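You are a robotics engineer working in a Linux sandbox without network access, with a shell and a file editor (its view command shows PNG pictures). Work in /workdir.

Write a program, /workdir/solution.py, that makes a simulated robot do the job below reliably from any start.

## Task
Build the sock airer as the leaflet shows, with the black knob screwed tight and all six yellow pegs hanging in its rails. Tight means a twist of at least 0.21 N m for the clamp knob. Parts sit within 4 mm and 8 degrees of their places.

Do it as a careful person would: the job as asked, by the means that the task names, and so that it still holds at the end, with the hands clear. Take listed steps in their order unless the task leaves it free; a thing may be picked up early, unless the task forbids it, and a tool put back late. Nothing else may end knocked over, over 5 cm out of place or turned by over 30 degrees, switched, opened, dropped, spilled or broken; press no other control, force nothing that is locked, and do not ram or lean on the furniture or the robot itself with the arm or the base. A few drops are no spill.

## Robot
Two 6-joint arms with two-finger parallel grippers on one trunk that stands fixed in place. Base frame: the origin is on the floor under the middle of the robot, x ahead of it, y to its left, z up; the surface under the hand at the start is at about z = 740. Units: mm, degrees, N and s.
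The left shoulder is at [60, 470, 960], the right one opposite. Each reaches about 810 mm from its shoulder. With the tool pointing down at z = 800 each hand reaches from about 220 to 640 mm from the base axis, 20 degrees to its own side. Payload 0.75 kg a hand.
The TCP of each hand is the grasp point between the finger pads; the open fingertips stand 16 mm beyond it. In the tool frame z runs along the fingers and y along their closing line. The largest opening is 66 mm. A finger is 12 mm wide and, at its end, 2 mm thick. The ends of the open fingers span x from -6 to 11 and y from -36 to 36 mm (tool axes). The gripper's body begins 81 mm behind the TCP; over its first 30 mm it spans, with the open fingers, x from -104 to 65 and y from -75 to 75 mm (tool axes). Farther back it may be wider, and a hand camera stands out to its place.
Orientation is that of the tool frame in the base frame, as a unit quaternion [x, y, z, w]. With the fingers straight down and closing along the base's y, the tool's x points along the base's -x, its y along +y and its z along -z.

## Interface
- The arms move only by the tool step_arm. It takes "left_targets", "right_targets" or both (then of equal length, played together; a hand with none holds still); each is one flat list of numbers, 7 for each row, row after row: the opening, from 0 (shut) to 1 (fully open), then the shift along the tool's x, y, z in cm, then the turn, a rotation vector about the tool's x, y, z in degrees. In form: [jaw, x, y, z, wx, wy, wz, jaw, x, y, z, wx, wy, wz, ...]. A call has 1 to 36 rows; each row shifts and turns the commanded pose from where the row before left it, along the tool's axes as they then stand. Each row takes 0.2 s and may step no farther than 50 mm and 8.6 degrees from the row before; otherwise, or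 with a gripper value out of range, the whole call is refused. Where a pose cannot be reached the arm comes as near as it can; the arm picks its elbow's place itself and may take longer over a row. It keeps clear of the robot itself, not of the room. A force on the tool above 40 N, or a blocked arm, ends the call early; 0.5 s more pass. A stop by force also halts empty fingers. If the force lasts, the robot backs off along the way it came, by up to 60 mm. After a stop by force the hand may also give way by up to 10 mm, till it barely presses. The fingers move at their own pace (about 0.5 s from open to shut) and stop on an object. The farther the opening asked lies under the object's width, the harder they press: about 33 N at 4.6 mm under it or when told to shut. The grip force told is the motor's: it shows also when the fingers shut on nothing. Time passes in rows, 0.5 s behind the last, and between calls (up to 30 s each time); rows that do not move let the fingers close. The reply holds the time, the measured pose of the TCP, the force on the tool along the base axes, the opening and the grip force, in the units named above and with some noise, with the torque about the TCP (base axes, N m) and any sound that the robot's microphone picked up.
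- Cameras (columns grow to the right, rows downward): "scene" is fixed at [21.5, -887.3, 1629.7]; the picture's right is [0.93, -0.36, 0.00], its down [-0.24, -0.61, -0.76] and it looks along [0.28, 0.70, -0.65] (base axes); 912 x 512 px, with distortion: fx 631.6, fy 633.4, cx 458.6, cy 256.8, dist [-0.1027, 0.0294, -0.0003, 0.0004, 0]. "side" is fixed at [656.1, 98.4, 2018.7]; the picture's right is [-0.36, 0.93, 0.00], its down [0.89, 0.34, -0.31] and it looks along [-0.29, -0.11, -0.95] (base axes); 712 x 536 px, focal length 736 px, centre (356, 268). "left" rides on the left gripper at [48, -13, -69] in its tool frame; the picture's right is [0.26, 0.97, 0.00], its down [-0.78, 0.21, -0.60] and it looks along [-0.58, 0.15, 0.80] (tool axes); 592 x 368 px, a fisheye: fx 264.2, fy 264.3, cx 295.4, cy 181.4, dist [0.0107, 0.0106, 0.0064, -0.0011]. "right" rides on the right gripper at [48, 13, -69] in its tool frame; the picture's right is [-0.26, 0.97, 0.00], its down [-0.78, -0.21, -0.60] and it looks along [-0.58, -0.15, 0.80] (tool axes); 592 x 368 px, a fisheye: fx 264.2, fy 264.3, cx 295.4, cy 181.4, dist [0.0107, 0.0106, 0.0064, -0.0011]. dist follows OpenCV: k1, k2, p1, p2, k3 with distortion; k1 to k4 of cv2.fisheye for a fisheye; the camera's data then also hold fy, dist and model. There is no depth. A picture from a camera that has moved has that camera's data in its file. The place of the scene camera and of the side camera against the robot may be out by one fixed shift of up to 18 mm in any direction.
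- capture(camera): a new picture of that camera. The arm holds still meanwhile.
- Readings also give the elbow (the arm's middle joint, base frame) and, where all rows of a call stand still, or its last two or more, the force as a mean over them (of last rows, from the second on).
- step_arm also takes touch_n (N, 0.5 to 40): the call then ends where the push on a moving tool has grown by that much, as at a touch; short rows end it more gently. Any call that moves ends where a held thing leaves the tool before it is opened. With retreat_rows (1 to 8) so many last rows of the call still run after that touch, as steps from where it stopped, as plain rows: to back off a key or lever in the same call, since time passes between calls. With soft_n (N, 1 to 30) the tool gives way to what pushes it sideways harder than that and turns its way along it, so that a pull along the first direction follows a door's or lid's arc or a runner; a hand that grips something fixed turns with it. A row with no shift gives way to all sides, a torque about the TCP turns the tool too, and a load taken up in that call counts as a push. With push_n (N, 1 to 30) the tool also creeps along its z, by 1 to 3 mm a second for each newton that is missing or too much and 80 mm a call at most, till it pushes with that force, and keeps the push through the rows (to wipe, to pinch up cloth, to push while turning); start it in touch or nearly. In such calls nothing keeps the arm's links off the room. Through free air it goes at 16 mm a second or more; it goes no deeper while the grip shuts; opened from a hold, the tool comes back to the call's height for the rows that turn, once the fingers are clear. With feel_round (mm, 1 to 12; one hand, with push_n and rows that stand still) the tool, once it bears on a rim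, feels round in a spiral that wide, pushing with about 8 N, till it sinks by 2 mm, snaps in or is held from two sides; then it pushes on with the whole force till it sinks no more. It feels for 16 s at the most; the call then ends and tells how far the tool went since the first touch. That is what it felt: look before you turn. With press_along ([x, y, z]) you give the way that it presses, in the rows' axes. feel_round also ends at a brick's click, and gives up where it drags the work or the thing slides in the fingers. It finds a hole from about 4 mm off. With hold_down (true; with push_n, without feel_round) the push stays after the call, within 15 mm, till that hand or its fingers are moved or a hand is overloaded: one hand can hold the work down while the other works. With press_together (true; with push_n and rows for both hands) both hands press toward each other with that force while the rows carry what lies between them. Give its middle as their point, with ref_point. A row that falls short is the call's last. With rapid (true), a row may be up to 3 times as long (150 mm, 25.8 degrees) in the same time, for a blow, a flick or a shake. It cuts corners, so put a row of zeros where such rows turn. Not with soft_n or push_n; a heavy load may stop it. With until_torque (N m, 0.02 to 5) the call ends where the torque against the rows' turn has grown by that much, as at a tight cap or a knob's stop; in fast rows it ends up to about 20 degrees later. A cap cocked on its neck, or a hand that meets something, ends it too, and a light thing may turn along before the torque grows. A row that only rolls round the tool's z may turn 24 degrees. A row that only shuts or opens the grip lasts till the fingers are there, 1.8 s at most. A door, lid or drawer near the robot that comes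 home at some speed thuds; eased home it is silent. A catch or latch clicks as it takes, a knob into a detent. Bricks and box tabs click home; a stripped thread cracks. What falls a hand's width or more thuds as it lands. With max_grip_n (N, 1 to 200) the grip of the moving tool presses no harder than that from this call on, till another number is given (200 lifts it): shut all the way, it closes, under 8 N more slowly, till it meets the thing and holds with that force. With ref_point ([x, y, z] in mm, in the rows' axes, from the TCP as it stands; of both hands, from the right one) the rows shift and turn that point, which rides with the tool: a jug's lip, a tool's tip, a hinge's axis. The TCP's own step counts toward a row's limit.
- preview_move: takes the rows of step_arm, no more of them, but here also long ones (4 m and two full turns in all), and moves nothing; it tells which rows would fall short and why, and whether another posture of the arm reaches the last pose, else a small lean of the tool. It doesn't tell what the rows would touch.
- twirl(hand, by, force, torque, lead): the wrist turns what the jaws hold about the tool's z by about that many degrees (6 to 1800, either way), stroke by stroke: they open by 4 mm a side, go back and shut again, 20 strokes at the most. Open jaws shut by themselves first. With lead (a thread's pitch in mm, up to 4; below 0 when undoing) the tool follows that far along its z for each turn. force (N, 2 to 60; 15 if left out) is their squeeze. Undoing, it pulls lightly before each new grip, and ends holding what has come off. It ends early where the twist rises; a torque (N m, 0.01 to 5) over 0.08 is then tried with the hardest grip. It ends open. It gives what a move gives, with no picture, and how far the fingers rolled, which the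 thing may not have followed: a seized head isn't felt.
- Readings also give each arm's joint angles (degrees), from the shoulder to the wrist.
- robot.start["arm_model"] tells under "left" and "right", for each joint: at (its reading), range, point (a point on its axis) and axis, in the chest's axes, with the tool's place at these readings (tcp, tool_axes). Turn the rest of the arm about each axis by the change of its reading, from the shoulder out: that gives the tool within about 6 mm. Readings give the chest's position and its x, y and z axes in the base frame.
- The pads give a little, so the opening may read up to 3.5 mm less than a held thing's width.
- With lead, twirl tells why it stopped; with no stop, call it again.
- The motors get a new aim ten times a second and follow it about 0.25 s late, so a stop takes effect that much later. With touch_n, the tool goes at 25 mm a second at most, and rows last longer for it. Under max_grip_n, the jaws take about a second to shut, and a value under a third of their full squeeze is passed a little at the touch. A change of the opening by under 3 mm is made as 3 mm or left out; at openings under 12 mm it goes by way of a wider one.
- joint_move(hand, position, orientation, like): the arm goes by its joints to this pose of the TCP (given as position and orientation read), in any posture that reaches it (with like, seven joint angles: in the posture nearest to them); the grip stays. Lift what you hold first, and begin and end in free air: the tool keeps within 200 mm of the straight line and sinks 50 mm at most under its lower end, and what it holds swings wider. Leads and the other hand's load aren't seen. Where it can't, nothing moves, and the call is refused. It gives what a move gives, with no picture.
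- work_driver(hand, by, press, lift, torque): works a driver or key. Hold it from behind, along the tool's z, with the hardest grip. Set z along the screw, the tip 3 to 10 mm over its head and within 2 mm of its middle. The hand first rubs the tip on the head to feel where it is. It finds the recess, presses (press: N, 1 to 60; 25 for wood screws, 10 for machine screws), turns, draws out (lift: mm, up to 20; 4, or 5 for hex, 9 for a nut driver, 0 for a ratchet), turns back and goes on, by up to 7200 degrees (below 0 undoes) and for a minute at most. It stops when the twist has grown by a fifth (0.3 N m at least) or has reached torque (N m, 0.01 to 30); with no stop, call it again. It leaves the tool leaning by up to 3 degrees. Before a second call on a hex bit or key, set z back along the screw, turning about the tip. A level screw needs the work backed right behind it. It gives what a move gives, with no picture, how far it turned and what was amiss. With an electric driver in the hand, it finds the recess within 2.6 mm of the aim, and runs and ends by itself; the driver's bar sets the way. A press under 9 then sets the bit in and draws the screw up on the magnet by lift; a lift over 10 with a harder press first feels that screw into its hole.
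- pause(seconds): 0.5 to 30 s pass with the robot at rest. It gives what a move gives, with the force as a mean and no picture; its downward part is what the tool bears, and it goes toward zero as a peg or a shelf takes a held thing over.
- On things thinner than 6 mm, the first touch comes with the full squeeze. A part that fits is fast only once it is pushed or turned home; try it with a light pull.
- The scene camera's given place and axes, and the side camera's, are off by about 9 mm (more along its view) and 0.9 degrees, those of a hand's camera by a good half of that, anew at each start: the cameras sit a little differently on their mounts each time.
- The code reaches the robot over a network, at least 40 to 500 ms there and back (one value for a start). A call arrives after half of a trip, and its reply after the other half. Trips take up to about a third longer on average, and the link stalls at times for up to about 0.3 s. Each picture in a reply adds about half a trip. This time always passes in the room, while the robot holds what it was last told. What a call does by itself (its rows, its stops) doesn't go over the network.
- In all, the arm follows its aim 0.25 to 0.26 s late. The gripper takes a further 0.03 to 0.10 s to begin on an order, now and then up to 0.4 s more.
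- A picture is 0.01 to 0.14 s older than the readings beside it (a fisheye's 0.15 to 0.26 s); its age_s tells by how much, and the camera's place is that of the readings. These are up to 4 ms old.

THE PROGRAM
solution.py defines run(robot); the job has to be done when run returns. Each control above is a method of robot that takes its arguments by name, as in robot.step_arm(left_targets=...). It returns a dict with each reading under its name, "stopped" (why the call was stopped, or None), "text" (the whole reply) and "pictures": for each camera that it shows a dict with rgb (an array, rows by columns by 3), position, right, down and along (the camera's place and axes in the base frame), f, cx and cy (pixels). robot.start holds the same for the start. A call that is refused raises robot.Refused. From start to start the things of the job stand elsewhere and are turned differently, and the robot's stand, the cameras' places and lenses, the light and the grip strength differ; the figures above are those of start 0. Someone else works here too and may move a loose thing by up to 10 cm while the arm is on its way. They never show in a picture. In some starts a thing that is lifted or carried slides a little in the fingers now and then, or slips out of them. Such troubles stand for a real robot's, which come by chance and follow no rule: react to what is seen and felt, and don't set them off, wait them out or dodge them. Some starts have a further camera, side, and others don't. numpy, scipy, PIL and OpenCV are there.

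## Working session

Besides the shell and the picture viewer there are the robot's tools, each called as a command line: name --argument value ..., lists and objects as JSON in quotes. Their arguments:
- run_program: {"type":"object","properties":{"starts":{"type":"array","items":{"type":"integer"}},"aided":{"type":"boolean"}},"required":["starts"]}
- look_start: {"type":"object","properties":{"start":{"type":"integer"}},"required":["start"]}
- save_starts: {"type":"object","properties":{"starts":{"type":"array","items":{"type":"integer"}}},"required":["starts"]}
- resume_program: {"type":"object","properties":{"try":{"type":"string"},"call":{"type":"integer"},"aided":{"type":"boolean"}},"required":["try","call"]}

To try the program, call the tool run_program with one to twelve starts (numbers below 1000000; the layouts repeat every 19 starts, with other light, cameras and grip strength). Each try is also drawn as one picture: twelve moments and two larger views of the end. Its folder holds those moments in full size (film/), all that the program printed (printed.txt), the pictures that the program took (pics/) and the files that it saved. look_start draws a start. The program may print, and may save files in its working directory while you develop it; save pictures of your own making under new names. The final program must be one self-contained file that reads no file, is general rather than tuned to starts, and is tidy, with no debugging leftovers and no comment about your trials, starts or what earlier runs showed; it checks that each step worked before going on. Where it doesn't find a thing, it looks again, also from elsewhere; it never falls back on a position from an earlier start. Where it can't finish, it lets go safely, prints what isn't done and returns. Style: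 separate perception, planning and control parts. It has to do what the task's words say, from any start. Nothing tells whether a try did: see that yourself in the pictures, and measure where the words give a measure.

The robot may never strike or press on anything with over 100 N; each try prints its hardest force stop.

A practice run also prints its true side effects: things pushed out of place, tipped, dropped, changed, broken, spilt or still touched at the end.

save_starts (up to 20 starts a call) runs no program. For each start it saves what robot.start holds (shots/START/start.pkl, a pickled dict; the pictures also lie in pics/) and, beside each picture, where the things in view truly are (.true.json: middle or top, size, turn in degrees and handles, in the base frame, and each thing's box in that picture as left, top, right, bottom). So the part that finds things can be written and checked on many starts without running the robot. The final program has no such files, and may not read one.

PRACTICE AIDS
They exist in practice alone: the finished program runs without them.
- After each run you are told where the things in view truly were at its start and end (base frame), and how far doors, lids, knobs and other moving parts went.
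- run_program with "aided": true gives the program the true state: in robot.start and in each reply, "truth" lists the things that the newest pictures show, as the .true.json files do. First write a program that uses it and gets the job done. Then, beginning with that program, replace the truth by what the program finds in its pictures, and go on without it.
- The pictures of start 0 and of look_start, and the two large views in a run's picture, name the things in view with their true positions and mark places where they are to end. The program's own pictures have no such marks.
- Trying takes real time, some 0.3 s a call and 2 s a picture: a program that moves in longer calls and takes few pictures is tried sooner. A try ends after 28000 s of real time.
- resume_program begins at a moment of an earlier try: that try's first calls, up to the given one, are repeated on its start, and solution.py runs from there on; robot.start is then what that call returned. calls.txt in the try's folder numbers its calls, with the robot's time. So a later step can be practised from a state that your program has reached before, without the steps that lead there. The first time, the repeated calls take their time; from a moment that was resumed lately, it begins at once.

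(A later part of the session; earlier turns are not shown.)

```bash
cd /workdir; cat src/d_finding.py src/e_world.py
```

```text
# ======================================================================================
# Perception: colours, calibration, and finding the things on the table
# ======================================================================================

COLOURS = ("other", "table", "clear", "plain", "black", "wood", "yellow", "red", "blue")
TABLE_BOUNDS = np.array([[180.0, -600.0], [780.0, 600.0]])
TABLE_DEPTH = 520.0
LEAFLET_WIDTH, LEAFLET_SLOPE = 420.0, 1.8
PLATFORM_FRONT, PLATFORM_TOP = 195.0, 836.0


def tints(view):
    """For each pixel: log ratios of red and of blue to green, and the log brightness."""
    logs = np.log(cv2.GaussianBlur(view.image, (0, 0), 0.9) + 8)
    return logs[..., 0] - logs[..., 1], logs[..., 2] - logs[..., 1], logs[..., 1]


def label_colours(views):
    """Gives each view a picture of colour names, judged against the table's own colour."""
    grid = np.stack(np.meshgrid(np.arange(300, 580, 8.0), np.arange(-400, 400, 8.0), [TABLE_Z]), -1).reshape(-1, 3)
    for model in dict.fromkeys(view.model for view in views):
        own = [(view, tints(view), view.cells(view.project(grid))) for view in views if view.model is model]
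        ground = np.concatenate([np.stack(maps, -1)[cells][~view.hidden[cells]] for view, maps, cells in own])
        table = np.percentile(ground, 35, axis=0)
        for width in (0.12, 0.08, 0.06, 0.06):
            table = np.median(ground[(np.abs(ground - table) < [width, 2.5 * width, 9]).all(1)], axis=0)
        for view, maps, _ in own:
            red, blue, light = (part - level for part, level in zip(maps, table))
            rules = {"blue": (blue > 0.25) & (blue - red > 0.4),
                     "red": (red > 0.58) & (blue > -0.4),
                     "yellow": (red > 0.07) & (blue < -0.12 - 1.15 * red),
                     "wood": red > 0.21,
                     "black": (light < -0.45) & (red + 0.4 * blue > 0.075),
                     "plain": red + 0.15 * blue > 0.075,
                     "other": (red < -0.25) | (blue < -0.3),
                     "clear": red < -0.035}
            view.labels = np.select(list(rules.values()), [COLOURS.index(name) for name in rules],
                                    COLOURS.index("table")).astype(np.uint8)


def colour_spots(view, colour, height, least, most):
    """Rays to the middles of whole patches of one colour with a fitting area (mm2)."""
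    count, labels = cv2.connectedComponents((view.labels == COLOURS.index(colour)).astype(np.uint8))
    cut = labels[cv2.dilate(view.hidden.astype(np.uint8), np.ones((3, 3), np.uint8)) > 0]
    spots = []
    for label in np.setdiff1d(np.nonzero(np.bincount(labels.ravel()) > 30)[0], np.append(cut, 0)):
        rays = view.rays(np.argwhere(labels == label)[:, ::-1])
        dips = np.maximum(-(rays @ view.camera[2, :3]), 0.2)
        area = len(rays) * ((view.camera[2, 3] - TABLE_Z - height) / dips.mean() / view.focal[0]) ** 2
        if dips.mean() > 0.5 and least < area < most:
            spots.append(unit((rays / dips[:, None] ** 4).sum(0)))
    return spots


def calibrate_roughly(views):
    """First fit of the arms' errors: red, blue and yellow spots must agree between the views."""
    marks = (("red", 12, 2500, 9000), ("blue", 7, 900, 4500), ("yellow", 38, 200, 1400))
    spots = [(i, k, ray, TABLE_Z + mark[1]) for i, view in enumerate(views) for k, mark in enumerate(marks)
             for ray in colour_spots(view, *mark)]
    index, kind, rays, heights = (np.array(column) for column in zip(*spots))
    a, b = np.nonzero(np.triu((kind[:, None] == kind) & (index[:, None] != index)))
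    models = list(dict.fromkeys(view.model for view in views))

    def differences(x):
        for model, part in zip(models, x.reshape(len(models), 9)):
            model.errors[:9] = part * ARM_SPREADS[:9]
        cameras = np.array([view.model.camera(view.joints) for view in views])[index]
        ways = (cameras[:, :3, :3] @ rays[:, :, None])[..., 0]
        places = cameras[:, :2, 3] + ways[:, :2] * ((heights - cameras[:, 2, 3]) / ways[:, 2])[:, None]
        return places[a] - places[b]

    x = np.zeros(9 * len(models))
    for spread in np.geomspace(50, 4, 16):
        misfit = differences(x)
        slopes = np.stack([(differences(x + nudge) - misfit) / 0.01 for nudge in 0.01 * np.eye(len(x))], -1)
        trust = np.where(kind[a] == 2, 0.5 * (spread < 20), 1.0)
        weights = trust * np.exp(-(misfit ** 2).sum(1) / (2 * spread ** 2)) / max(spread / 2, 4) ** 2
        x -= np.linalg.solve(np.einsum("n,nij,nik->jk", weights, slopes, slopes) + np.eye(len(x)),
                             np.einsum("n,nij,ni->j", weights, slopes, misfit) + x)
    differences(x)
    for view in views:
        view.place()


class Votes:
    """For each cell of the space over the table, the share of views that see each colour there."""

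    def __init__(self, views, step, height, ignored=()):
        self.step = step
        self.origin = np.append(TABLE_BOUNDS[0], TABLE_Z + step / 2)
        axes = [np.arange(low, high, step) for low, high in zip(self.origin, [*TABLE_BOUNDS[1], TABLE_Z + height])]
        self.points = np.stack(np.meshgrid(*axes, indexing="ij"), -1)
        points = self.points.reshape(-1, 3).astype(np.float32)
        votes = np.zeros((len(COLOURS), len(points)), np.float32)
        for view in views:
            local = carry(inverse(view.camera).astype(np.float32), points)
            cells = view.cells(view.pixels(local))
            hidden = view.hidden | view.covered_by(hull for thing in ignored for hull in thing.hulls())
            weights = ~hidden[cells] * (350 / np.maximum(length(local), 300)) ** 3
            votes[view.labels[cells], np.arange(len(points))] += weights
        self.shares = (votes / (votes.sum(0) + 0.2)).reshape(len(COLOURS), *self.points.shape[:3])

    def share(self, *colours):
        return sum(self.shares[COLOURS.index(colour)] for colour in colours)

    def best_poses(self, kind, taken, count):
        """Resting poses whose inside shows the thing's colour and whose surroundings do not."""
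        shape = SHAPES[kind]
        empty = np.minimum(self.share("table", "clear") * 2.5, 1)
        own = self.share(*{"wood": ("wood", "plain"), "plain": ("plain", "black"), "black": ("black", "plain")}
                         .get(shape.colour, (shape.colour,)))
        inside, outside = (own, -own) if shape.colour == "clear" else (own - empty, (empty - own) / 2)
        seeds = ndimage.uniform_filter(inside[:, :, 2], 3) > 0.15
        seeds = np.argwhere(seeds)
        seeds = seeds[(seeds % (2 if shape.radius > 60 else 1) == 0).all(1)]
        for thing in taken:
            seeds = seeds[thing.distance(self.points[seeds[:, 0], seeds[:, 1], 2]) > 3]
        pad = int(shape.radius / self.step) + 6
        inside, outside = (np.pad(volume, ((pad, pad), (pad, pad), (0, 0))) for volume in (inside, outside))
        strides = np.array(inside.strides) // inside.itemsize
        rng = np.random.default_rng(0)
        body, halo = (rng.permutation(shape.cloud(max(3.5, shape.radius / 40), *bounds)) for bounds in ((-99, -2), (7, 13)))
        found = []
        for way, rest in enumerate(resting_poses(kind)):
            sweep = 360 / len(symmetries(kind)) if way == 0 else 360
            poses = turn("z", np.arange(0, sweep, np.clip(250 / shape.radius, 2, 15))) @ rest
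            scores = np.zeros((len(poses), len(seeds)))
            for volume, cloud in ((inside, body), (outside, halo)):
                heights = carry(rest, cloud)[:, 2] - TABLE_Z
                cloud = cloud[(heights > 1) & (heights < self.step * volume.shape[2] - 1)][:90]
                for score, cells in zip(scores, np.round((carry(poses, cloud) - self.origin * Z) / self.step).astype(int)):
                    score += volume.ravel()[((seeds + pad) @ strides[:2])[:, None] + cells @ strides].mean(1)
            best = scores.argmax(0)
            found += [(score - 0.05 * (way > 0), way, seed, poses[k]) for score, seed, k in zip(scores.max(0), seeds, best)]
        chosen = []
        for score, way, seed, pose in sorted(found, key=lambda entry: -entry[0]):
            if len(chosen) == count or score < 0.25:
                break
            if all(way != other or length(seed - place) * self.step > 22 for _, other, place, _ in chosen):
                chosen.append((score, way, seed, shift(*self.points[seed[0], seed[1], 0, :2]) @ pose))
        return [(score, pose) for score, _, _, pose in chosen]


def best_views(views, thing, count):
    """The views that show most of the thing."""
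    seen = [EdgeSamples.of(view, thing, []).worth.sum() for view in views]
    return [views[k] for k in np.argsort(seen)[::-1][:count]]


def fit_resting(views, thing, others):
    """Fits a thing that lies on the table, tries its other ways to stand, and returns the support."""
    tries = []
    schedule = (7, 5, 4, 3, 2, 1.5, 1) if thing.kind == "cover" else (3, 2, 1.5, 1)
    for pose in look_alikes(thing):
        trial = Thing(thing.kind, pose)
        support = adjust(views, {trial: lying_freedom(trial, 5, 12)}, schedule, screens=others, view_spreads=STILL)
        tries.append((support[trial] - 0.08 * (trial.pose[2, 2] < -0.9), trial.pose))
    support, thing.pose = max(tries, key=lambda entry: entry[0])
    return support


def look_alikes(thing):
    """Poses that colours alone cannot tell from the thing's own."""
    if thing.kind == "base":
        return thing.pose @ turn("z", [0, 30, 60])
    if thing.kind == "peg" and abs(thing.pose[2, 2]) > 0.9:
        return thing.pose @ turn("z", np.arange(0, 180, 30))
    if thing.kind in ("peg", "white rail", "red rail"):
        rests = [rest for rest in resting_poses(thing.kind) if thing.kind != "peg" or abs(rest[2, 2]) < 0.9]
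        axis = 2 if thing.kind == "peg" else 0
        return [shift(*thing.middle()[:2]) @ turn("z", heading(thing.pose[:3, axis]) - heading(rest[:3, axis])) @ rest
                for rest in rests]
    return [thing.pose]


def heading(direction):
    return np.degrees(np.arctan2(direction[..., 1], direction[..., 0]))


def overlaps(a, b):
    return (b.distance(carry(a.pose, a.shape.cloud(max(4.0, a.shape.radius / 20), -99, -1))) < -5).any()


def find_things(views, kinds, known):
    """Finds things of the given kinds (one for each mention) beside those already known."""
    votes = Votes(views, 4.0, 108, [thing for thing in known if thing.lowest() > TABLE_Z + 8])
    found = []
    for kind in [kind for kind in SEARCH_ORDER if kind in kinds]:
        wanted, rated = kinds.count(kind), []
        others = known + found
        candidates = votes.best_poses(kind, others, wanted + 3)
        if kind == "post":
            candidates = [(1.2, block.pose @ shift(z=6)) for block in others if block.kind == "post block"] + candidates
        for score, pose in candidates:
            if score > min(candidates[:wanted], key=lambda entry: entry[0])[0] - 0.25:
                thing = Thing(kind, pose)
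                support = fit_resting(best_views(views, thing, 6), thing, others)
                rated.append((score + 1.5 * support, thing, score, support))
        TRACE("candidates", kind, [(r[1].middle()[:2].round().tolist(), round(float(r[2]), 2), round(float(r[3]), 2)) for r in rated])
        for _, thing, _, support in sorted(rated, key=lambda entry: -entry[0]):
            rivals = [other for other in known + found if (kind, other.kind) != ("post", "post block")]
            if wanted and support > (0.15 if kind == "cover" else 0.38) and not any(overlaps(thing, other) for other in rivals):
                found.append(thing)
                wanted -= 1
    return found


SEARCH_ORDER = ("base", "hub", "disc", "red rail", "white rail", "peg block", "post block", "post", "peg", "knob", "cover")
FURNISHINGS = ["peg block", "post block", "cover"]


def calibrate(views):
    """Finds both arms' errors from the survey's pictures."""
    adjust(views, {}, (7, 6, 5, 4, 3, 2, 1, 1), calibrate=True)
    label_colours(views)
    calibrate_roughly(views)
    marks = find_things(views, ["base", "hub", "disc", "red rail", "white rail", "peg block", "post block"], [])
    adjust(views, {thing: lying_freedom(thing, 20, 5) for thing in marks}, (4, 3, 2.5, 2, 1.5, 1, 1), calibrate=True)


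class Ground:
    """The table's outline and the heights of whatever stands on it apart from the known things."""

    def __init__(self, views, known):
        votes = Votes(views, 6.0, 280, ignored=known)
        self.step, self.origin = votes.step, votes.origin[:2]
        bare = votes.share("table", "clear")
        top = cv2.morphologyEx((bare[:, :, 0] > 0.6).astype(np.uint8), cv2.MORPH_OPEN, np.ones((5, 5), np.uint8))
        self.table = cv2.fillConvexPoly(np.zeros_like(top), cv2.convexHull(cv2.findNonZero(top)), 1) > 0
        filled = bare < 0.12
        foot = filled[:, :, 1] & (votes.share(*COLOURS)[:, :, 1] > 0.6) & ndimage.binary_erosion(self.table, iterations=3, border_value=1)
        foot = ndimage.binary_dilation(ndimage.binary_opening(foot, np.ones((2, 2))))
        filled = ndimage.binary_dilation(filled, np.ones((3, 3, 1)))
        self.heights = foot * np.cumprod(filled[:, :, 1:], axis=2).sum(2) * self.step + foot * self.step
        self.wall = self.origin[0] + self.step * np.nonzero(self.table.any(1))[0][0] + TABLE_DEPTH
        self.lean_leaflets()

    def lean_leaflets(self):
        """What is as wide as a leaflet slopes back like one, though the cameras cannot tell its depth."""
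        labels, count = ndimage.label(self.heights)
        for label in range(1, count + 1):
            patch = labels == label
            if patch.any(0).sum() * self.step > LEAFLET_WIDTH / 2:
                depth = np.cumsum(np.cumsum(patch, axis=0) > 0, axis=0) * self.step
                self.heights = np.where(depth > 0, np.minimum(depth * LEAFLET_SLOPE, 280), self.heights)
        solid = self.heights[..., None] > np.arange(60) * self.step
        self.free = (ndimage.distance_transform_edt(~solid, self.step) - self.step / 2).astype(np.float32)

    def strangers(self):
        """The middles of the small things that were not recognised."""
        labels, count = ndimage.label(self.heights)
        patches = [np.argwhere(labels == label) for label in range(1, count + 1)]
        return [np.append(self.origin + self.step * cells.mean(0), TABLE_Z + 20) for cells in patches if len(cells) * self.step ** 2 < 9000]

    def cells(self, points):
        cells = (points - [*(self.origin - self.step / 2), TABLE_Z]) / self.step
        return tuple(np.clip(cells, 0, np.array(self.free.shape) - 1).astype(int).T)

    def distance(self, points):
        """Distance of points from the table, the robot's platform, the wall and the unknown things."""
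        x, _, z = points.T
        platform = np.hypot(np.maximum(x - PLATFORM_FRONT, 0), np.maximum(z - PLATFORM_TOP, 0))
        return np.minimum(np.minimum(self.free[self.cells(points)], z - TABLE_Z + 1), np.minimum(platform, self.wall - x))


class Seat:
    """The place of the airer's part number `index`, fixed to the part that takes it."""

    def __init__(self, index, anchor, relative):
        self.index, self.kind, self.anchor, self.relative = index, KIT[index], anchor, relative

    def pose(self, lift=0.0):
        return self.anchor.pose @ self.relative @ shift(z=lift)


class World:
    """What is known of the table: its ground, the things that are not in a hand, and what is built.

    `tower` maps numbers of the airer's parts to things; `site` is where its base is to stand.
    """

    def __init__(self, things, ground):
        self.things, self.ground = things, ground
        self.tower, self.site = {}, None

    def obstacles(self):
        return Obstacles(self.things, self.ground)

    def foreseen(self, index):
        """The obstacles, apart from loose parts, when the turn of that part of the airer has come."""
        return self.obstacles().without(*self.loose()).plus(*[self.planned(k) for k in self.open_places() if k < index])

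    def loose(self, *kinds):
        return [thing for thing in self.things if thing.kind in (kinds or KIT) and thing not in self.tower.values()]

    def missing(self, kinds):
        return list((collections.Counter(kinds) - collections.Counter(thing.kind for thing in self.things)).elements())

    def open_places(self, *kinds):
        return [index for index, kind in enumerate(KIT) if index not in self.tower and kind in (kinds or KIT)]

    def planned(self, index):
        """A part of the airer where it is going to be."""
        return Thing(KIT[index], (self.tower[0].pose if self.tower else self.site) @ AIRER[index].pose)

    def seats(self, index):
        """The seats of a part, one for each way round that it can go."""
        holder, ways = HOLDERS[index], symmetries(KIT[index])
        anchor = self.tower.get(holder) or self.planned(holder)
        return [Seat(index, anchor, within_holder(index) @ way) for way in ways[::len(ways) // 8 or 1]]

    def add(self, thing, seat):
        """Counts a thing as built in."""
        thing.pose = seat.anchor.pose @ within_holder(seat.index)
        self.tower[seat.index] = thing
```

```bash
cd /workdir; cat src/e_planning.py src/f_grasps.py
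```

```text
# ======================================================================================
# Planning: room for the arm, and paths
# ======================================================================================

PATH_ROOM = 16.0
TRAVEL_PER_DEGREE = np.array([9, 9, 7, 3.5, 3.5, 2.2])


def box_points(low, high, step):
    """Points on the surface of a box, at most `step` apart."""
    axes = [np.linspace(a, b, int(np.ceil((b - a) / step)) + 1) for a, b in zip(low, high)]
    grid = np.stack(np.meshgrid(*axes), -1).reshape(-1, 3)
    return grid[((grid == low) | (grid == high)).any(1)]


@functools.cache
def gripper_spheres(side, opening):
    """Centres and radii of spheres that cover a gripper, in the tool frame."""
    pieces = []
    for back in (0, 5, 10, 16, 23, 31, 41, 52, 66, 82):
        taper = min(back, 52)
        cut = box_points((-1.5 - 0.352 * taper, opening / 2 + 0.095 * back, 16 - back),
                         (9 + 0.2 * taper, opening / 2 + 2 + 0.67 * taper, 16 - back), 6 + back / 4)
        pieces += [(cut * [1, s, 1], 2 + back / 14) for s in (1, -1)]
    camera_y = -13 if side == "left" else 13
    pieces += [(box_points((-28, -63, -113), (28, 63, -93), 22), 18),
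               (box_points((-92, -18, -118), (-45, 18, -93), 22), 18),
               (box_points((42, camera_y - 10, -100), (56, camera_y + 10, -76), 22), 18),
               (np.outer([-135, -165, -200], Z), 46)]
    return np.concatenate([c for c, _ in pieces]), np.concatenate([np.full(len(c), r) for c, r in pieces])


class Obstacles:
    """Everything that the arm has to keep off."""

    def __init__(self, things, ground):
        self.things, self.ground = list(things), ground

    def plus(self, *things):
        return Obstacles([*self.things, *things], self.ground)

    def without(self, *things):
        return Obstacles([thing for thing in self.things if thing not in things], self.ground)

    def clearance(self, centres, radii):
        """For each set of spheres (... x n x 3), the least gap to an obstacle, up to PATH_ROOM."""
        points = centres.reshape(-1, 3)
        reach = np.broadcast_to(radii + PATH_ROOM, centres.shape[:-1]).ravel()
        free = np.minimum(self.ground.distance(points), reach)
        x, y, z = points.T.copy()
        for thing in self.things:
            corners = carry(thing.pose, thing.shape.corners)
            middle, half = (corners.max(0) + corners.min(0)) / 2, np.ptp(corners, axis=0) / 2
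            near = np.nonzero(z - reach < middle[2] + half[2])[0]
            near = near[np.abs(y[near] - middle[1]) < half[1] + reach[near]]
            near = near[np.abs(x[near] - middle[0]) < half[0] + reach[near]]
            free[near] = np.minimum(free[near], thing.distance(points[near]))
        return (free.reshape(centres.shape[:-1]) - radii).min(-1)


class FloorRoom:
    """A map of how far each place on the table is from its edges and from what stands on or over it."""

    def __init__(self, obstacles):
        self.step, self.origin = obstacles.ground.step, obstacles.ground.origin
        free = (obstacles.ground.table & (obstacles.ground.heights == 0)).astype(np.uint8)
        for hull in (hull for thing in obstacles.things for hull in thing.hulls()):
            cells = np.round((hull[:, :2] - self.origin) / self.step).astype(np.int32)
            cv2.fillConvexPoly(free, cv2.convexHull(cells[:, ::-1].copy()), 0)
        self.room = (ndimage.distance_transform_edt(np.pad(free, 1))[1:-1, 1:-1] - 0.5) * self.step

    def at(self, points):
        cells = (points[..., :2] - self.origin) / self.step
        return ndimage.map_coordinates(self.room, cells.reshape(-1, 2).T, order=1).reshape(cells.shape[:-1])

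    def places(self, least, stride):
        """Places with at least that much room, on every `stride`-th cell."""
        return self.origin + np.argwhere(self.room[::stride, ::stride] >= least) * stride * self.step


class Body:
    """Spheres that cover an arm's forearm, its gripper and the thing that it holds."""

    def __init__(self, model, opening, load=None):
        self.model = model
        self.centres, self.radii = gripper_spheres(model.side, round(opening))
        if load is not None:
            points = carry(load.pose, load.shape.edges[::2, 0])
            self.centres = np.concatenate([self.centres, points])
            self.radii = np.append(self.radii, np.full(len(points), 2.0))

    def spheres(self, joints):
        elbow, _, tool = self.model.frames(joints)
        forearm = carry(elbow, np.outer(np.linspace(60, FOREARM, 7), X))
        return np.concatenate([carry(tool, self.centres), forearm], -2), np.append(self.radii, np.full(7, 42.0))

    def clearance(self, obstacles, joints):
        return obstacles.clearance(*self.spheres(joints))


def travel(a, b):
    """Roughly how far the gripper moves between two sets of joint angles."""
    return length((b - a) * TRAVEL_PER_DEGREE)


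def plan_path(body, obstacles, start, goal):
    """Joint angles at the corners of a clear path, or None. Near its ends it may be tighter."""
    ends = np.array([start, goal])
    end_room = body.clearance(obstacles, ends)
    end_spheres = body.spheres(ends)[0][:, :-7:10]

    def are_clear(joints, room):
        centres, radii = body.spheres(joints)
        away = length(centres[:, None, :-7:10] - end_spheres).mean(-1)
        needed = np.minimum((end_room - 1.5 + away * room / 60).min(-1), room - 0.5)
        return obstacles.clearance(centres, radii) >= needed

    @functools.cache
    def is_joined(a, b, room):
        steps = np.linspace(nodes[a], nodes[b], int(travel(nodes[a], nodes[b]) / 9) + 2)
        return are_clear(steps[2::5], room).all() and are_clear(steps, room).all()

    def search(room):
        queue, reached = [(0.0, 0.0, [0])], set()
        for _ in range(1500):
            if not queue:
                break
            _, so_far, route = heapq.heappop(queue)
            node = route[-1]
            if node in reached or (node and not is_joined(route[-2], node, room)):
                continue
            if node == 1:
                return nodes[route]
            reached.add(node)
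            costs = so_far + travel(nodes[node], nodes) + 40
            for other, outlook in enumerate(costs + 1.3 * travel(nodes, goal)):
                if other not in reached:
                    heapq.heappush(queue, (outlook, costs[other], route + [other]))
        return None

    if end_room[1] < end_room[0]:
        path = plan_path(body, obstacles, goal, start)
        return None if path is None else path[::-1]
    rng, tools = np.random.default_rng(0), body.model.tool(ends)
    rises = [body.model.joints(shift(z=[30, 70, 130]) @ tool) for tool in tools]
    folds = [end + np.outer([4, 10, 20], fold) for end in ends for fold in ([0, -1, 0, 0, 0, 0], [0, -1.5, 1.2, 0, 0, 0])]
    nodes, fresh = ends, np.concatenate(rises + folds)
    for room, spread in ((PATH_ROOM, 8), (PATH_ROOM, 16), (PATH_ROOM, 28), (11, 12), (11, 20), (7, 12), (7, 30), (7, 20)):
        fresh = fresh[joint_margin(fresh) > 0]
        nodes = np.concatenate([nodes, fresh[are_clear(fresh, room)]])
        path = search(room)
        if path is not None:
            return path
        along = np.clip(rng.uniform(-0.3, 1.3, (30, 1)), 0, 1)
        between = start + (goal - start) * along + spread * (rng.normal(size=(30, 6)) * [0.6, 0.6, 1, 1, 1, 1.5] - [0, 0.6, 0, 0, 0, 0])
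        beside = [body.model.joints(shift(*(5 * spread * (rng.normal(size=(15, 3)) + 0.7 * Z)).T) @ tool) for tool in tools]
        fresh = np.concatenate([between, *beside])
    return None


def straight_path(model, start, goal, step=10.0):
    """Joint angles along the straight way between two poses of the tool."""
    twist = to_twist(inverse(start) @ goal)
    count = int(max(length(twist[:3]), 4 * length(twist[3:])) / step) + 1
    return model.joints(np.array([start @ from_twist(twist * k / count) for k in range(1, count + 1)]))


# ======================================================================================
# Planning: grasps, moves, and the site to build on
# ======================================================================================

Grasp = collections.namedtuple("Grasp", "pose width opening")
Move = collections.namedtuple("Move", "cost side thing grasp goal")

BACK_OFF, TABLE_RISE = 45.0, 30.0
TABLE_WEIGHT, SEAT_WEIGHT, RELAY_COST, DEAD_END = 0.5, 1.5, 3.0, 60.0

# For each kind: the points where the pads may go, the closing directions, and the widths there.
GRIPS = {
    "base": ([(0, 0, 36)], SQUARE, 32),
    "post": ([(0, 0, 135), (0, 0, 100), (0, 0, 65)], SQUARE, 18),
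    "hub": ([(0, 0, 8)], SQUARE, 54),
    "white rail": ([(x, 0, 9) for x in (28, -28, 40, -40)], (0, 180), 25),
    "red rail": ([(x, 0, 9) for x in (28, -28, 40, -40)], (0, 180), 25),
    "disc": ([(0, 0, 7.5)], ROUND, 49.5),
    "knob": ([(0, 0, 13)], ROUND, 31),
    "peg": ([(0, 0, 58)], SQUARE, (18, 20)),
}
# How far above its seat a part is brought.
RISE = {"base": 0, "post": 48, "hub": 64, "white rail": 52, "red rail": 52, "disc": 34, "knob": 22, "peg": 62}


@functools.cache
def grasps_of(kind):
    """Tool poses in the thing's frame, their tilts, how much each is disliked, and the widths."""
    points, yaws, widths = GRIPS[kind]
    grasps = []
    for (rank, point), yaw, tilt in itertools.product(enumerate(points), yaws, np.arange(-135, 136, 7.5)):
        pose = shift(*point) @ turn("z", yaw) @ POINTING_DOWN @ turn("y", tilt) @ shift(*-PAD)
        lowest = carry(pose, np.array(finger_section(16, 0, 0, 0)))[:, 2].min()
        dislike = 0.4 * (rank // 2 if "rail" in kind else rank)
        grasps.append((shift(z=max(0, 2.5 - lowest)) @ pose, tilt, dislike, np.resize(widths, 2)[int(yaw % 180 > 0)]))
    return [np.array(column) for column in zip(*grasps)]


def make_grasp(kind, index):
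    poses, _, _, widths = grasps_of(kind)
    return Grasp(poses[index], widths[index], min(widths.max() + 13, 66))


def rise_of(thing):
    """How far a thing has to be lifted to come free."""
    return TABLE_RISE if thing.lowest() < TABLE_Z + 3 else RISE[thing.kind]


def strain(model, tools, rise):
    """How awkward it is for an arm to work at tool poses and above them; inf where it cannot."""
    joints = model.joints(np.array([tools, shift(z=rise) @ tools, tools @ shift(z=-BACK_OFF)]))
    margin = joint_margin(joints).min(0)
    stretch = np.maximum(75 - joints[..., 2].min(0), 0)
    camera_on_top = tools[..., 2, 0] > 0.05
    cost = (stretch / 14) ** 2 + 8 / (np.abs(margin) + 3) + (angle_between(tools[..., :3, 2], -Z) / 25) ** 2 + 0.6 * camera_on_top
    return np.where((margin > 1) & (np.abs(joints - joints[0]).max((0, -1)) < 40), cost, np.inf)


def handling_costs(model, thing, obstacles, rise, allowed=True):
    """For each grasp, the cost of taking or leaving the thing where it is; inf where impossible."""
    tools = thing.pose_in_grip() @ grasps_of(thing.kind)[0]
    costs = np.where(allowed, strain(model, tools, rise), np.inf)
    able = np.isfinite(costs)
    if able.any():
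        tools = tools[able]
        stations = [shift(z=rise * k) @ tools for k in (0, 0.3, 0.6, 1)] + [tools @ shift(z=-BACK_OFF * k) for k in (0.4, 1)]
        body = Body(model, make_grasp(thing.kind, 0).opening)
        room = body.clearance(obstacles.plus(thing), np.nan_to_num(model.joints(np.array(stations))))
        lowest = room.min(0)
        costs[able] += np.where(lowest > 0, 4 / (np.abs(lowest) + 1) + 8 / (np.abs(room[[3, 5]].min(0)) + 2), np.inf)
    return costs


def taking_costs(models, thing, obstacles):
    """The cost of taking the thing, for each arm and grasp."""
    others, dislike = obstacles.without(thing), grasps_of(thing.kind)[2]
    return np.array([TABLE_WEIGHT * handling_costs(models[side], thing, others, rise_of(thing)) + dislike for side in SIDES])


def seating_costs(models, seats, obstacles):
    """The cost of seating a part, for each seat, arm and grasp."""
    kind = seats[0].kind
    upright = np.abs(grasps_of(kind)[1]) <= 60
    return SEAT_WEIGHT * np.array([[handling_costs(models[side], Thing(kind, seat.pose()), obstacles, RISE[kind], upright)
                                    for side in SIDES] for seat in seats])


def cheapest(costs, thing, goals):
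    """The move that belongs to the least of costs given for each goal, arm and grasp."""
    goal, side, grasp = np.unravel_index(costs.argmin(), costs.shape)
    return Move(costs.min(), SIDES[side], thing, make_grasp(thing.kind, grasp), goals[goal])


def free_places(thing, obstacles, rests):
    """Poses of the thing on free parts of the table, and how crowded each is."""
    room = FloorRoom(obstacles)
    yaws = np.arange(0, 360 / min(len(symmetries(thing.kind)), 4), 15 if len(symmetries(thing.kind)) <= 4 else 90)
    poses = (shift(*room.places(20, 3).T)[:, None, None] @ turn("z", yaws)[:, None] @ np.array(rests)).reshape(-1, 4, 4)
    gaps = room.at(carry(poses, thing.shape.edges[::5, 0])).min(1)
    return poses[gaps > 10], 40 / np.minimum(gaps[gaps > 10], 45)


def rough_costs(model, tools, *surroundings):
    """Costs of handling things on the table that mind only the wrist's room, for each set of obstacles."""
    costs = np.array([TABLE_WEIGHT * strain(model, tools, TABLE_RISE)] * len(surroundings))
    able = np.isfinite(costs[0])
    wrists = carry(tools[able], np.outer([-110, -160, -210], Z))
    for row, obstacles in zip(costs, surroundings):
        row[able] += np.where(obstacles.clearance(wrists, np.full(3, 48.0)) > 0, 0, np.inf)
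    return costs


def best_relay(models, thing, seating, now, later):
    """The best way to put the thing down elsewhere, given the costs of seating it and the obstacles then."""
    taking = taking_costs(models, thing, now)
    now, later = now.without(thing), later.without(thing)
    places, crowding = free_places(thing, now.plus(*later.things), resting_poses(thing.kind)[:1])
    grasps, _, dislike, _ = grasps_of(thing.kind)
    seating = seating + dislike
    useful = np.isfinite([taking, seating]).any(0)

    def total(putting, retaking):
        direct = (retaking + seating).min((-1, -2))
        by_another_place = (putting.min(-1) + seating.min(-1)).min(-1) + 3 * RELAY_COST
        onward = np.min([direct, by_another_place, DEAD_END + np.minimum(putting.min(-1), 9).sum(-1)], 0)
        return taking + putting + onward[..., None, None] + RELAY_COST

    rough = np.full((2, len(places), *taking.shape), np.inf)
    for k, side in enumerate(SIDES):
        rough[:, :, k, useful[k]] = rough_costs(models[side], places[:, None] @ grasps[useful[k]], now, later)
    outlook = total(*rough).min((1, 2)) + crowding
    best = Move(np.inf, None, thing, None, None)
    for tried in range(100):
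        if not len(places) or outlook.min() + tried / 8 >= best.cost:
            break
        k = outlook.argmin()
        exact = [[handling_costs(models[side], Thing(thing.kind, places[k]), obstacles, TABLE_RISE, np.isfinite(costs[k, s]))
                  for s, side in enumerate(SIDES)] for obstacles, costs in zip((now, later), rough)]
        move = cheapest(total(*TABLE_WEIGHT * np.array(exact))[None] + crowding[k], thing, places[[k]])
        best = move if move.cost < best.cost else best
        outlook += np.exp(-length(places[:, :2, 3] - places[k, :2, 3]) / 15) / 2
        outlook[k] = np.inf
    return best


def place_for_load(model, load, opening, obstacles):
    """A free place where an arm can put down what it holds, however it holds it; None if there is none."""
    places, crowding = free_places(load, obstacles, resting_poses(load.kind)[:3])
    places = (places[:, None] @ symmetries(load.kind)[::len(symmetries(load.kind)) // 12 or 1]).reshape(-1, 4, 4)
    tools = places @ inverse(load.pose)
    costs = rough_costs(model, tools, obstacles)[0] + np.repeat(crowding, len(places) // len(crowding)) + 3 * (places[:, 2, 2] < 0.9)
    for k in np.argsort(costs)[:min(200, np.isfinite(costs).sum())]:
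        stations = np.array([tools[k], shift(z=TABLE_RISE) @ tools[k], tools[k] @ shift(z=-BACK_OFF)])
        if Body(model, opening).clearance(obstacles, model.joints(stations)).min() > 0:
            return places[k]
    return None


def places_to_look_from(models, point, obstacles):
    """Arms and joint angles that show a point closely from up to three sides."""
    rng, chosen = np.random.default_rng(0), []
    turns = turn("z", rng.uniform(0, 360, 400)) @ turn("y", rng.uniform(0, 45, 400)) @ turn("z", rng.uniform(0, 360, 400))
    tools = shift(*point) @ turns @ POINTING_DOWN @ shift(25, 0, -rng.uniform(90, 150, 400))
    for side, model in models.items():
        costs = strain(model, tools, 0)
        able = np.nonzero(costs < 12)[0]
        clear = Body(model, 66).clearance(obstacles, model.joints(tools[able])) > 12 if len(able) else []
        chosen += [(costs[k], side, model.joints(tools[k])) for k in able[clear]]
    looks, sights = [], []
    for _, side, joints in sorted(chosen, key=lambda entry: entry[0]):
        sight = models[side].camera(joints)[:3, 3] - point
        if len(looks) < 3 and all(angle_between(sight, other) > 30 for other in sights):
            looks.append((side, joints))
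            sights.append(sight)
    return looks


def pair_up(models, things, seatings, obstacles):
    """Shares the things among the seats. Gives for each pair the cost of the direct move, the thing and the seat."""
    takings = [taking_costs(models, thing, obstacles) for thing in things]
    costs = np.array([[min((taking + seating).min(), DEAD_END + min(taking.min(), 9)) for seating in seatings] for taking in takings])
    return [(costs[row, column], things[row], column) for row, column in zip(*linear_sum_assignment(costs))]


def way_of_base(start, goal):
    """Poses of the base as it slides straight from one pose to another."""
    steps = np.linspace(0, 1, int(gap(start, goal)[0] / 20) + 2)
    yaw = heading((inverse(start) @ goal)[:3, 0])
    return shift(*np.outer(steps, goal[:3, 3] - start[:3, 3]).T) @ start @ turn("z", steps * yaw)


def best_slide(models, base, site, obstacles):
    """The best arm and grasp to slide the base to the site."""
    goals = np.array([goal for goal in site @ symmetries("base") if gap(base.pose, goal)[1] < 80])
    others = obstacles.without(base)
    costs = [[np.mean([handling_costs(models[side], Thing("base", pose), others, 0) for pose in way_of_base(base.pose, goal)], 0)
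              + gap(base.pose, goal)[1] / 30 for side in SIDES] for goal in goals]
    return cheapest(np.array(costs), base, goals)


def lies_in_way(thing, places):
    """Whether the base would touch the thing, for each way (... x n x 2) that its middle may take."""
    outline = carry(thing.pose, thing.shape.edges[::3, 0])[:, :2]
    return length(places[..., None, :] - outline).min((-1, -2)) < BASE_RADIUS + 8


def rank_sites(models, base, loose, fixed):
    """Poses for the base, the best first: all seats are easy to reach, and little has to be cleared away."""
    room, start = FloorRoom(fixed), base.pose[:2, 3]
    places = room.places(BASE_RADIUS + 4, 2)
    places = np.concatenate([[start], places[length(places - start) < 260]])
    ways = start + (places - start)[:, None] * np.linspace(0, 1, 12)[:, None]
    is_open = room.at(ways).min(1) >= min(BASE_RADIUS + 4, room.at(start) - 2)
    places, ways = places[is_open], ways[is_open]
    costs = length(places - start) / 60 + 6 / (room.at(places) - BASE_RADIUS + 1).clip(2)
    costs += sum(lies_in_way(thing, ways) * RELAY_COST * (1 + thing.shape.radius / 100) for thing in loose)
    sites = shift(*places.T, TABLE_Z)[:, None] @ turn("z", np.arange(0, 180, 15))
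    costs = costs[:, None]
    for part in AIRER[1:]:
        grasps, tilts, dislike, _ = grasps_of(part.kind)
        grasps = grasps[np.isin(tilts, (0,) if part.kind == "knob" else (0, -15, -30, -45)) & (dislike == 0)]
        tools = sites[:, :, None] @ part.pose @ grasps[::1 + 2 * (len(grasps) > 50)]
        middle = np.mean([thing.middle() for thing in loose if thing.kind == part.kind] or [base.middle()], 0)
        costs = costs + np.min([SEAT_WEIGHT * strain(models[side], tools, RISE[part.kind]).min(-1)
                                + RELAY_COST * (length((middle - SHOULDERS[side])[:2]) > 640) for side in SIDES], 0).clip(0, DEAD_END)
    return sites.reshape(-1, 4, 4)[np.argsort(costs.ravel())]
```

```bash
cd /workdir; cat src/g_control.py src/h_skills.py
```

```text
# ======================================================================================
# Control: one arm
# ======================================================================================

class Trouble(Exception):
    """A step did not go as planned, and the table has to be looked over again."""


class Rethink(Exception):
    """A step was broken off because things are known to be other than planned."""


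class Arm:
    """Sends an arm its rows, keeps track of the commanded pose and makes up for the joints' lag."""

    def __init__(self, robot, side):
        self.robot, self.side, self.model = robot, side, ArmModel(side)
        self.jaw = 1.0
        self.load = self.grasp = None
        self.drift = np.eye(4)
        self.lag_found = np.zeros((2, 6))
        self.rising = np.full(6, 0.5)
        self.read(robot.start)
        self.camera_mount = inverse(self.reading) @ camera_pose(robot.start["pictures"][side])
        self.take_over(self.joints)

    def read(self, reply):
        """Takes the readings from a reply; the tool's pose refines the rounded joint angles."""
        self.reading = pose_of(Rotation.from_quat(reply[self.side + "_orientation"]).as_matrix(), reply[self.side + "_position"])
        angles = np.delete(reply[self.side + "_joint angles"], 2) * (MIRROR if self.side == "left" else 1)
        here, *moved = link_frames(SHOULDERS[self.side], angles + np.eye(7, 6, -1) * 0.03)[2]
        misfit, *slopes = to_twist(inverse(here) @ np.array([self.reading, *moved])) / np.repeat([0.15, 0.08], 3)
        slopes = np.array(slopes)
        self.joints = angles + 0.03 * np.linalg.solve(slopes @ slopes.T + np.eye(6), slopes @ misfit)
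        self.opening = reply[self.side + "_width"]
        self.force = np.array(reply[self.side + "_ft_force"])
        self.torque = np.array(reply[self.side + "_torque"])
        return reply

    def tool(self):
        """Where the tool is, with the drift from the model that the last picture showed."""
        return self.drift @ self.model.tool(self.joints)

    def take_over(self, command):
        """Sets the commanded pose anew, so that the rows to come start from a known one."""
        pose = link_frames(SHOULDERS[self.side], command)[2]
        self.read(self.robot.joint_move(hand=self.side, position=pose[:3, 3].tolist(),
                                        orientation=Rotation.from_matrix(pose[:3, :3]).as_quat().tolist()))
        self.command = command

    def relax(self):
        """Commands the arm to stay where it is, pressing on nothing."""
        self.rising[:] = 0.5
        self.take_over(self.joints + self.lags(self.joints, 0.5))

    def lags(self, joints, rising):
        """How far each joint's command must lead it; `rising` is 1 as its angle rises, 0 as it falls."""
        reach = length(link_frames(np.zeros(3), joints)[1][:2, 3])
        down, up = self.lag_found + [[-0.15, 0.1 - 0.0056 * reach, -0.7, -0.2, -0.4, -0.2],
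                                     [0.15, 0.7 - 0.0021 * reach, 0.3, 0.2, 0.15, 0.2]]
        return down + (up - down) * rising

    def play(self, commands, **options):
        """Plays joint commands, one for each row. Returns why they were stopped, or None."""
        for first in range(0, len(commands), 36):
            chunk = np.array([self.command, *commands[first:first + 36]])
            poses = link_frames(SHOULDERS[self.side], chunk)[2]
            steps = to_twist(inverse(poses[:-1]) @ poses[1:]) * [0.1, 0.1, 0.1, 1, 1, 1]
            rows = np.insert(steps, 0, self.jaw, axis=1).round(6).ravel().tolist()
            reply = self.read(self.robot.step_arm(**{self.side + "_targets": rows}, **options))
            self.command = chunk[-1]
            if reply["stopped"] or "push_n" in options:
                self.relax()
            if self.load and self.opening < self.grasp.width - 6:
                kind, self.load = self.load.kind, None
                raise Trouble(f"the {kind} has slipped out of the fingers")
            if reply["stopped"]:
                return reply["stopped"]
        return None

    def follow(self, path, pace=35.0, learn=True, **options):
        """Moves through the joint angles of a path, by at most `pace` mm a row, easing in at its end."""
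        corners = np.array([self.joints, *path])
        if joint_margin(corners[1:]).min() < -6:
            raise Trouble("a pose is out of reach")
        passed = np.append(0, np.cumsum(travel(corners[:-1], corners[1:]) + 1e-6))
        marks, step = [passed[-1]], min(pace, 3.0)
        while marks[0] > step:
            marks.insert(0, marks[0] - step)
            step = min(pace, 1.8 * step)
        marks = np.union1d(marks, passed[1:]) if len(path) < 6 else np.array(marks)
        wanted = np.stack([np.interp(marks, passed, column) for column in corners.T], 1)
        commands, turned = [self.command], self.joints.copy()
        for joints in wanted:
            moved = np.abs(joints - turned) > 0.04
            self.rising = np.where(moved, joints > turned, self.rising)
            turned = np.where(moved, joints, turned)
            commands += small_steps(commands[-1], joints + self.lags(joints, self.rising))
        stopped = self.play(commands[1:], **options)
        if learn and not stopped:
            self.lag_found += 0.8 * np.clip(corners[-1] - self.joints, -0.8, 0.8) * [self.rising == 0, self.rising == 1]
        return stopped

    def glide(self, *goals, pace=8.0, **options):
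        """Moves the tool along straight lines through the poses."""
        poses = inverse(self.drift) @ np.array([self.tool(), *goals])
        return self.follow(np.concatenate([straight_path(self.model, a, b) for a, b in zip(poses, poses[1:])]), pace, **options)

    def approach(self, start, goal):
        """Comes to the goal by way of `start`, with every joint taking a run-up from one side.

        The same approach falls short in the same way, so a second one is more exact than the first.
        """
        first, last = self.model.joints(inverse(self.drift) @ np.array([start, goal]))
        run_up = np.where(first - last > -0.2, 1, -1) * np.maximum(np.abs(first - last), 0.6)
        return self.follow([last + run_up, last], 8.0)

    def nudge(self, point, *places):
        """Brings a point of the tool (in its frame) through nearby places, without lifting it.

        Only the waist, the shoulder and the wrist's pitch move. No joint with much friction has to
        turn back, and a part that meets a rim is pressed on it without being pushed aside.
        """
        used, path = np.eye(6)[[0, 4, 1]], [self.joints]
        for place in places:
            here, *moved = carry(self.drift @ self.model.tool(path[-1] + [0 * used[0], *used]), point[None])[:, 0]
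            slopes = (np.array(moved) - here).T
            change = np.linalg.solve(slopes.T @ slopes + 0.1 * np.eye(3), slopes.T @ (place - here))
            if change[2] < 0:
                change = np.append(np.linalg.lstsq(slopes[:2, :2], (place - here)[:2], rcond=0.05)[0], 0)
            path.append(path[-1] + change @ used)
        self.rising[[2, 3, 5]] = 0.5
        return self.follow(path[1:], 3.0, learn=False)

    def roll(self, angle, pace, **options):
        """Turns the last joint alone to an angle, by `pace` degrees a row."""
        goal = np.append(self.command[:5], angle)
        return self.play(np.linspace(self.command, goal, int(abs(angle - self.command[5]) / pace) + 2)[1:], **options)

    def set_opening(self, opening, **options):
        self.jaw = float(np.clip(opening / 66, 0, 1))
        self.play([self.command] * 2, **options)

    def look(self):
        picture = self.robot.capture(camera=self.side)["pictures"][self.side]
        joints = solve_joints(SHOULDERS[self.side], camera_pose(picture) @ inverse(self.camera_mount))
        return View(picture, self.model, joints, self.opening)


def camera_pose(picture):
    axes = np.array([picture["right"], picture["down"], picture["along"]]).T
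    return pose_of(Rotation.from_matrix(axes).as_matrix(), picture["position"])


def small_steps(start, goal):
    """Joint commands from one to another, close enough together for single rows."""
    distance, angle = gap(*link_frames(np.zeros(3), np.array([start, goal]))[2])
    return list(np.linspace(start, goal, int(max(distance / 42, angle / 7.5)) + 2)[1:])


# ======================================================================================
# Control: taking things and putting them down
# ======================================================================================

PARKED = np.array([5.0, -25.0, 110.0, 0.0, 90.0, 0.0])


def mirrored(joints, side):
    """Joint angles given for the left arm, for either arm."""
    return np.array(joints, float) * (MIRROR if side == "right" else 1)


def unhindered(stopped):
    if stopped:
        raise Trouble(stopped)


def travel_to(arm, world, joints):
    arm.drift = np.eye(4)
    if joint_margin(joints) < -3:
        raise Trouble("a pose is out of reach")
    body = Body(arm.model, max(arm.opening, 66 * arm.jaw), arm.load)
    path = plan_path(body, world.obstacles(), arm.joints, joints)
    if path is None:
        raise Trouble("there is no clear path")
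    unhindered(arm.follow(path[1:], 22 if arm.load else 36, learn=False))


def park(arm, world):
    if travel(arm.joints, mirrored(PARKED, arm.side)) > 60:
        travel_to(arm, world, mirrored(PARKED, arm.side))


def close_in(arm, goal, tolerance):
    for _ in range(3):
        unhindered(arm.glide(goal))
        if gap(arm.tool(), goal)[0] < tolerance:
            break


def look_at(arm, world, thing):
    """Corrects what is known of a loose thing by a close look."""
    view, before = arm.look(), thing.pose
    support = see_loose(view, thing, world.things)
    TRACE("look at", thing.kind, support, to_twist(inverse(before) @ thing.pose), view=view, things=world.things)
    if support < DOUBTFUL:
        thing.pose = before
        raise Trouble(f"the {thing.kind} is not where it was")


def grip(arm, world, thing, grasp):
    """Closes the fingers on a thing, after a close look at it."""
    planned = thing.pose_in_grip() @ grasp.pose
    arm.jaw = grasp.opening / 66
    travel_to(arm, world, arm.model.joints(planned @ shift(z=-BACK_OFF)))
    unhindered(arm.glide(planned @ shift(z=15 - BACK_OFF)))
    look_at(arm, world, thing)
    tool = thing.pose_in_grip() @ grasp.pose
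    distance, angle = gap(planned, tool)
    if distance > 8 or angle > 12:
        raise Rethink(f"the {thing.kind} lies differently")
    close_in(arm, tool @ shift(z=-8), 2)
    unhindered(arm.glide(tool))
    offset = to_twist(inverse(arm.tool()) @ tool)
    arm.set_opening(0)
    TRACE("gripped", thing.kind, arm.opening, grasp.width, offset)
    if not -3.6 < arm.opening - grasp.width < 2:
        withdraw(arm, grasp.opening)
        raise Trouble(f"the fingers missed the {thing.kind}")
    world.things.remove(thing)
    arm.load, arm.grasp = Thing(thing.kind, from_twist(offset * [1, 0, 1, 0, 1, 0]) @ inverse(grasp.pose)), grasp


def pick(arm, world, thing, grasp):
    grip(arm, world, thing, grasp)
    unhindered(arm.glide(shift(z=rise_of(thing)) @ arm.tool(), learn=False))


def withdraw(arm, opening):
    arm.set_opening(opening)
    arm.glide(arm.tool() @ shift(z=-BACK_OFF), pace=12, learn=False)


def let_go(arm, world):
    thing, arm.load = Thing(arm.load.kind, arm.tool() @ arm.load.pose), None
    world.things.append(thing)
    withdraw(arm, arm.grasp.opening)
    return thing


def hold_at(arm, pose):
    """The pose of the tool that has the held thing at a pose."""
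    return pose @ inverse(arm.load.pose)


def miss(arm, pose):
    """The twist from a pose to that of the held thing."""
    return to_twist(inverse(pose) @ arm.tool() @ arm.load.pose)


def put_down(arm, world, goal):
    travel_to(arm, world, arm.model.joints(hold_at(arm, shift(z=TABLE_RISE) @ goal)))
    view = arm.look()
    see_held(view, arm.load)
    TRACE("over place", view=view, things=[Thing(arm.load.kind, view.tool @ arm.load.pose)])
    close_in(arm, hold_at(arm, shift(z=8) @ goal), 2)
    arm.glide(hold_at(arm, shift(z=-1.5) @ goal))
    TRACE("down", miss(arm, goal))
    thing = let_go(arm, world)
    thing.pose = shift(*(thing.middle() - carry(goal, thing.shape.middle[None])[0])[:2]) @ goal
    look_at(arm, world, thing)


def slide_base(arm, world, base, grasp, goal):
    """Drags the base over the table, taking some of its weight."""
    grip(arm, world, base, grasp)
    way = way_of_base(base.pose, goal)
    ahead = shift(*4 * unit(goal[:3, 3] - base.pose[:3, 3]))
    stopped = arm.glide(*hold_at(arm, shift(z=16) @ np.array([*way, ahead @ goal])), pace=4, learn=False)
    TRACE("slid", stopped, miss(arm, goal), arm.force)
    arm.relax()
    base = let_go(arm, world)
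    base.pose = shift(*base.pose[:2, 3], TABLE_Z) @ turn("z", heading(base.pose[:3, 0]))
    look_at(arm, world, base)


def empty_hand(arm, world):
    """Puts down whatever the hand holds, and gets the hand clear of the things."""
    if arm.load and arm.load.kind == "base":
        arm.relax()
        let_go(arm, world)
    elif arm.load:
        held = Thing(arm.load.kind, arm.tool() @ arm.load.pose)
        if Body(arm.model, arm.opening, arm.load).clearance(world.obstacles(), arm.joints) < 3:
            arm.glide(shift(z=rise_of(held)) @ arm.tool(), learn=False)
        place = place_for_load(arm.model, arm.load, arm.grasp.opening, world.obstacles())
        if place is None:
            raise Trouble(f"there is no room to put the {held.kind} down")
        put_down(arm, world, place)
    elif Body(arm.model, arm.opening).clearance(world.obstacles(), arm.joints) < 5:
        withdraw(arm, min(arm.opening + 13, 66) if arm.jaw == 0 else arm.opening)
```

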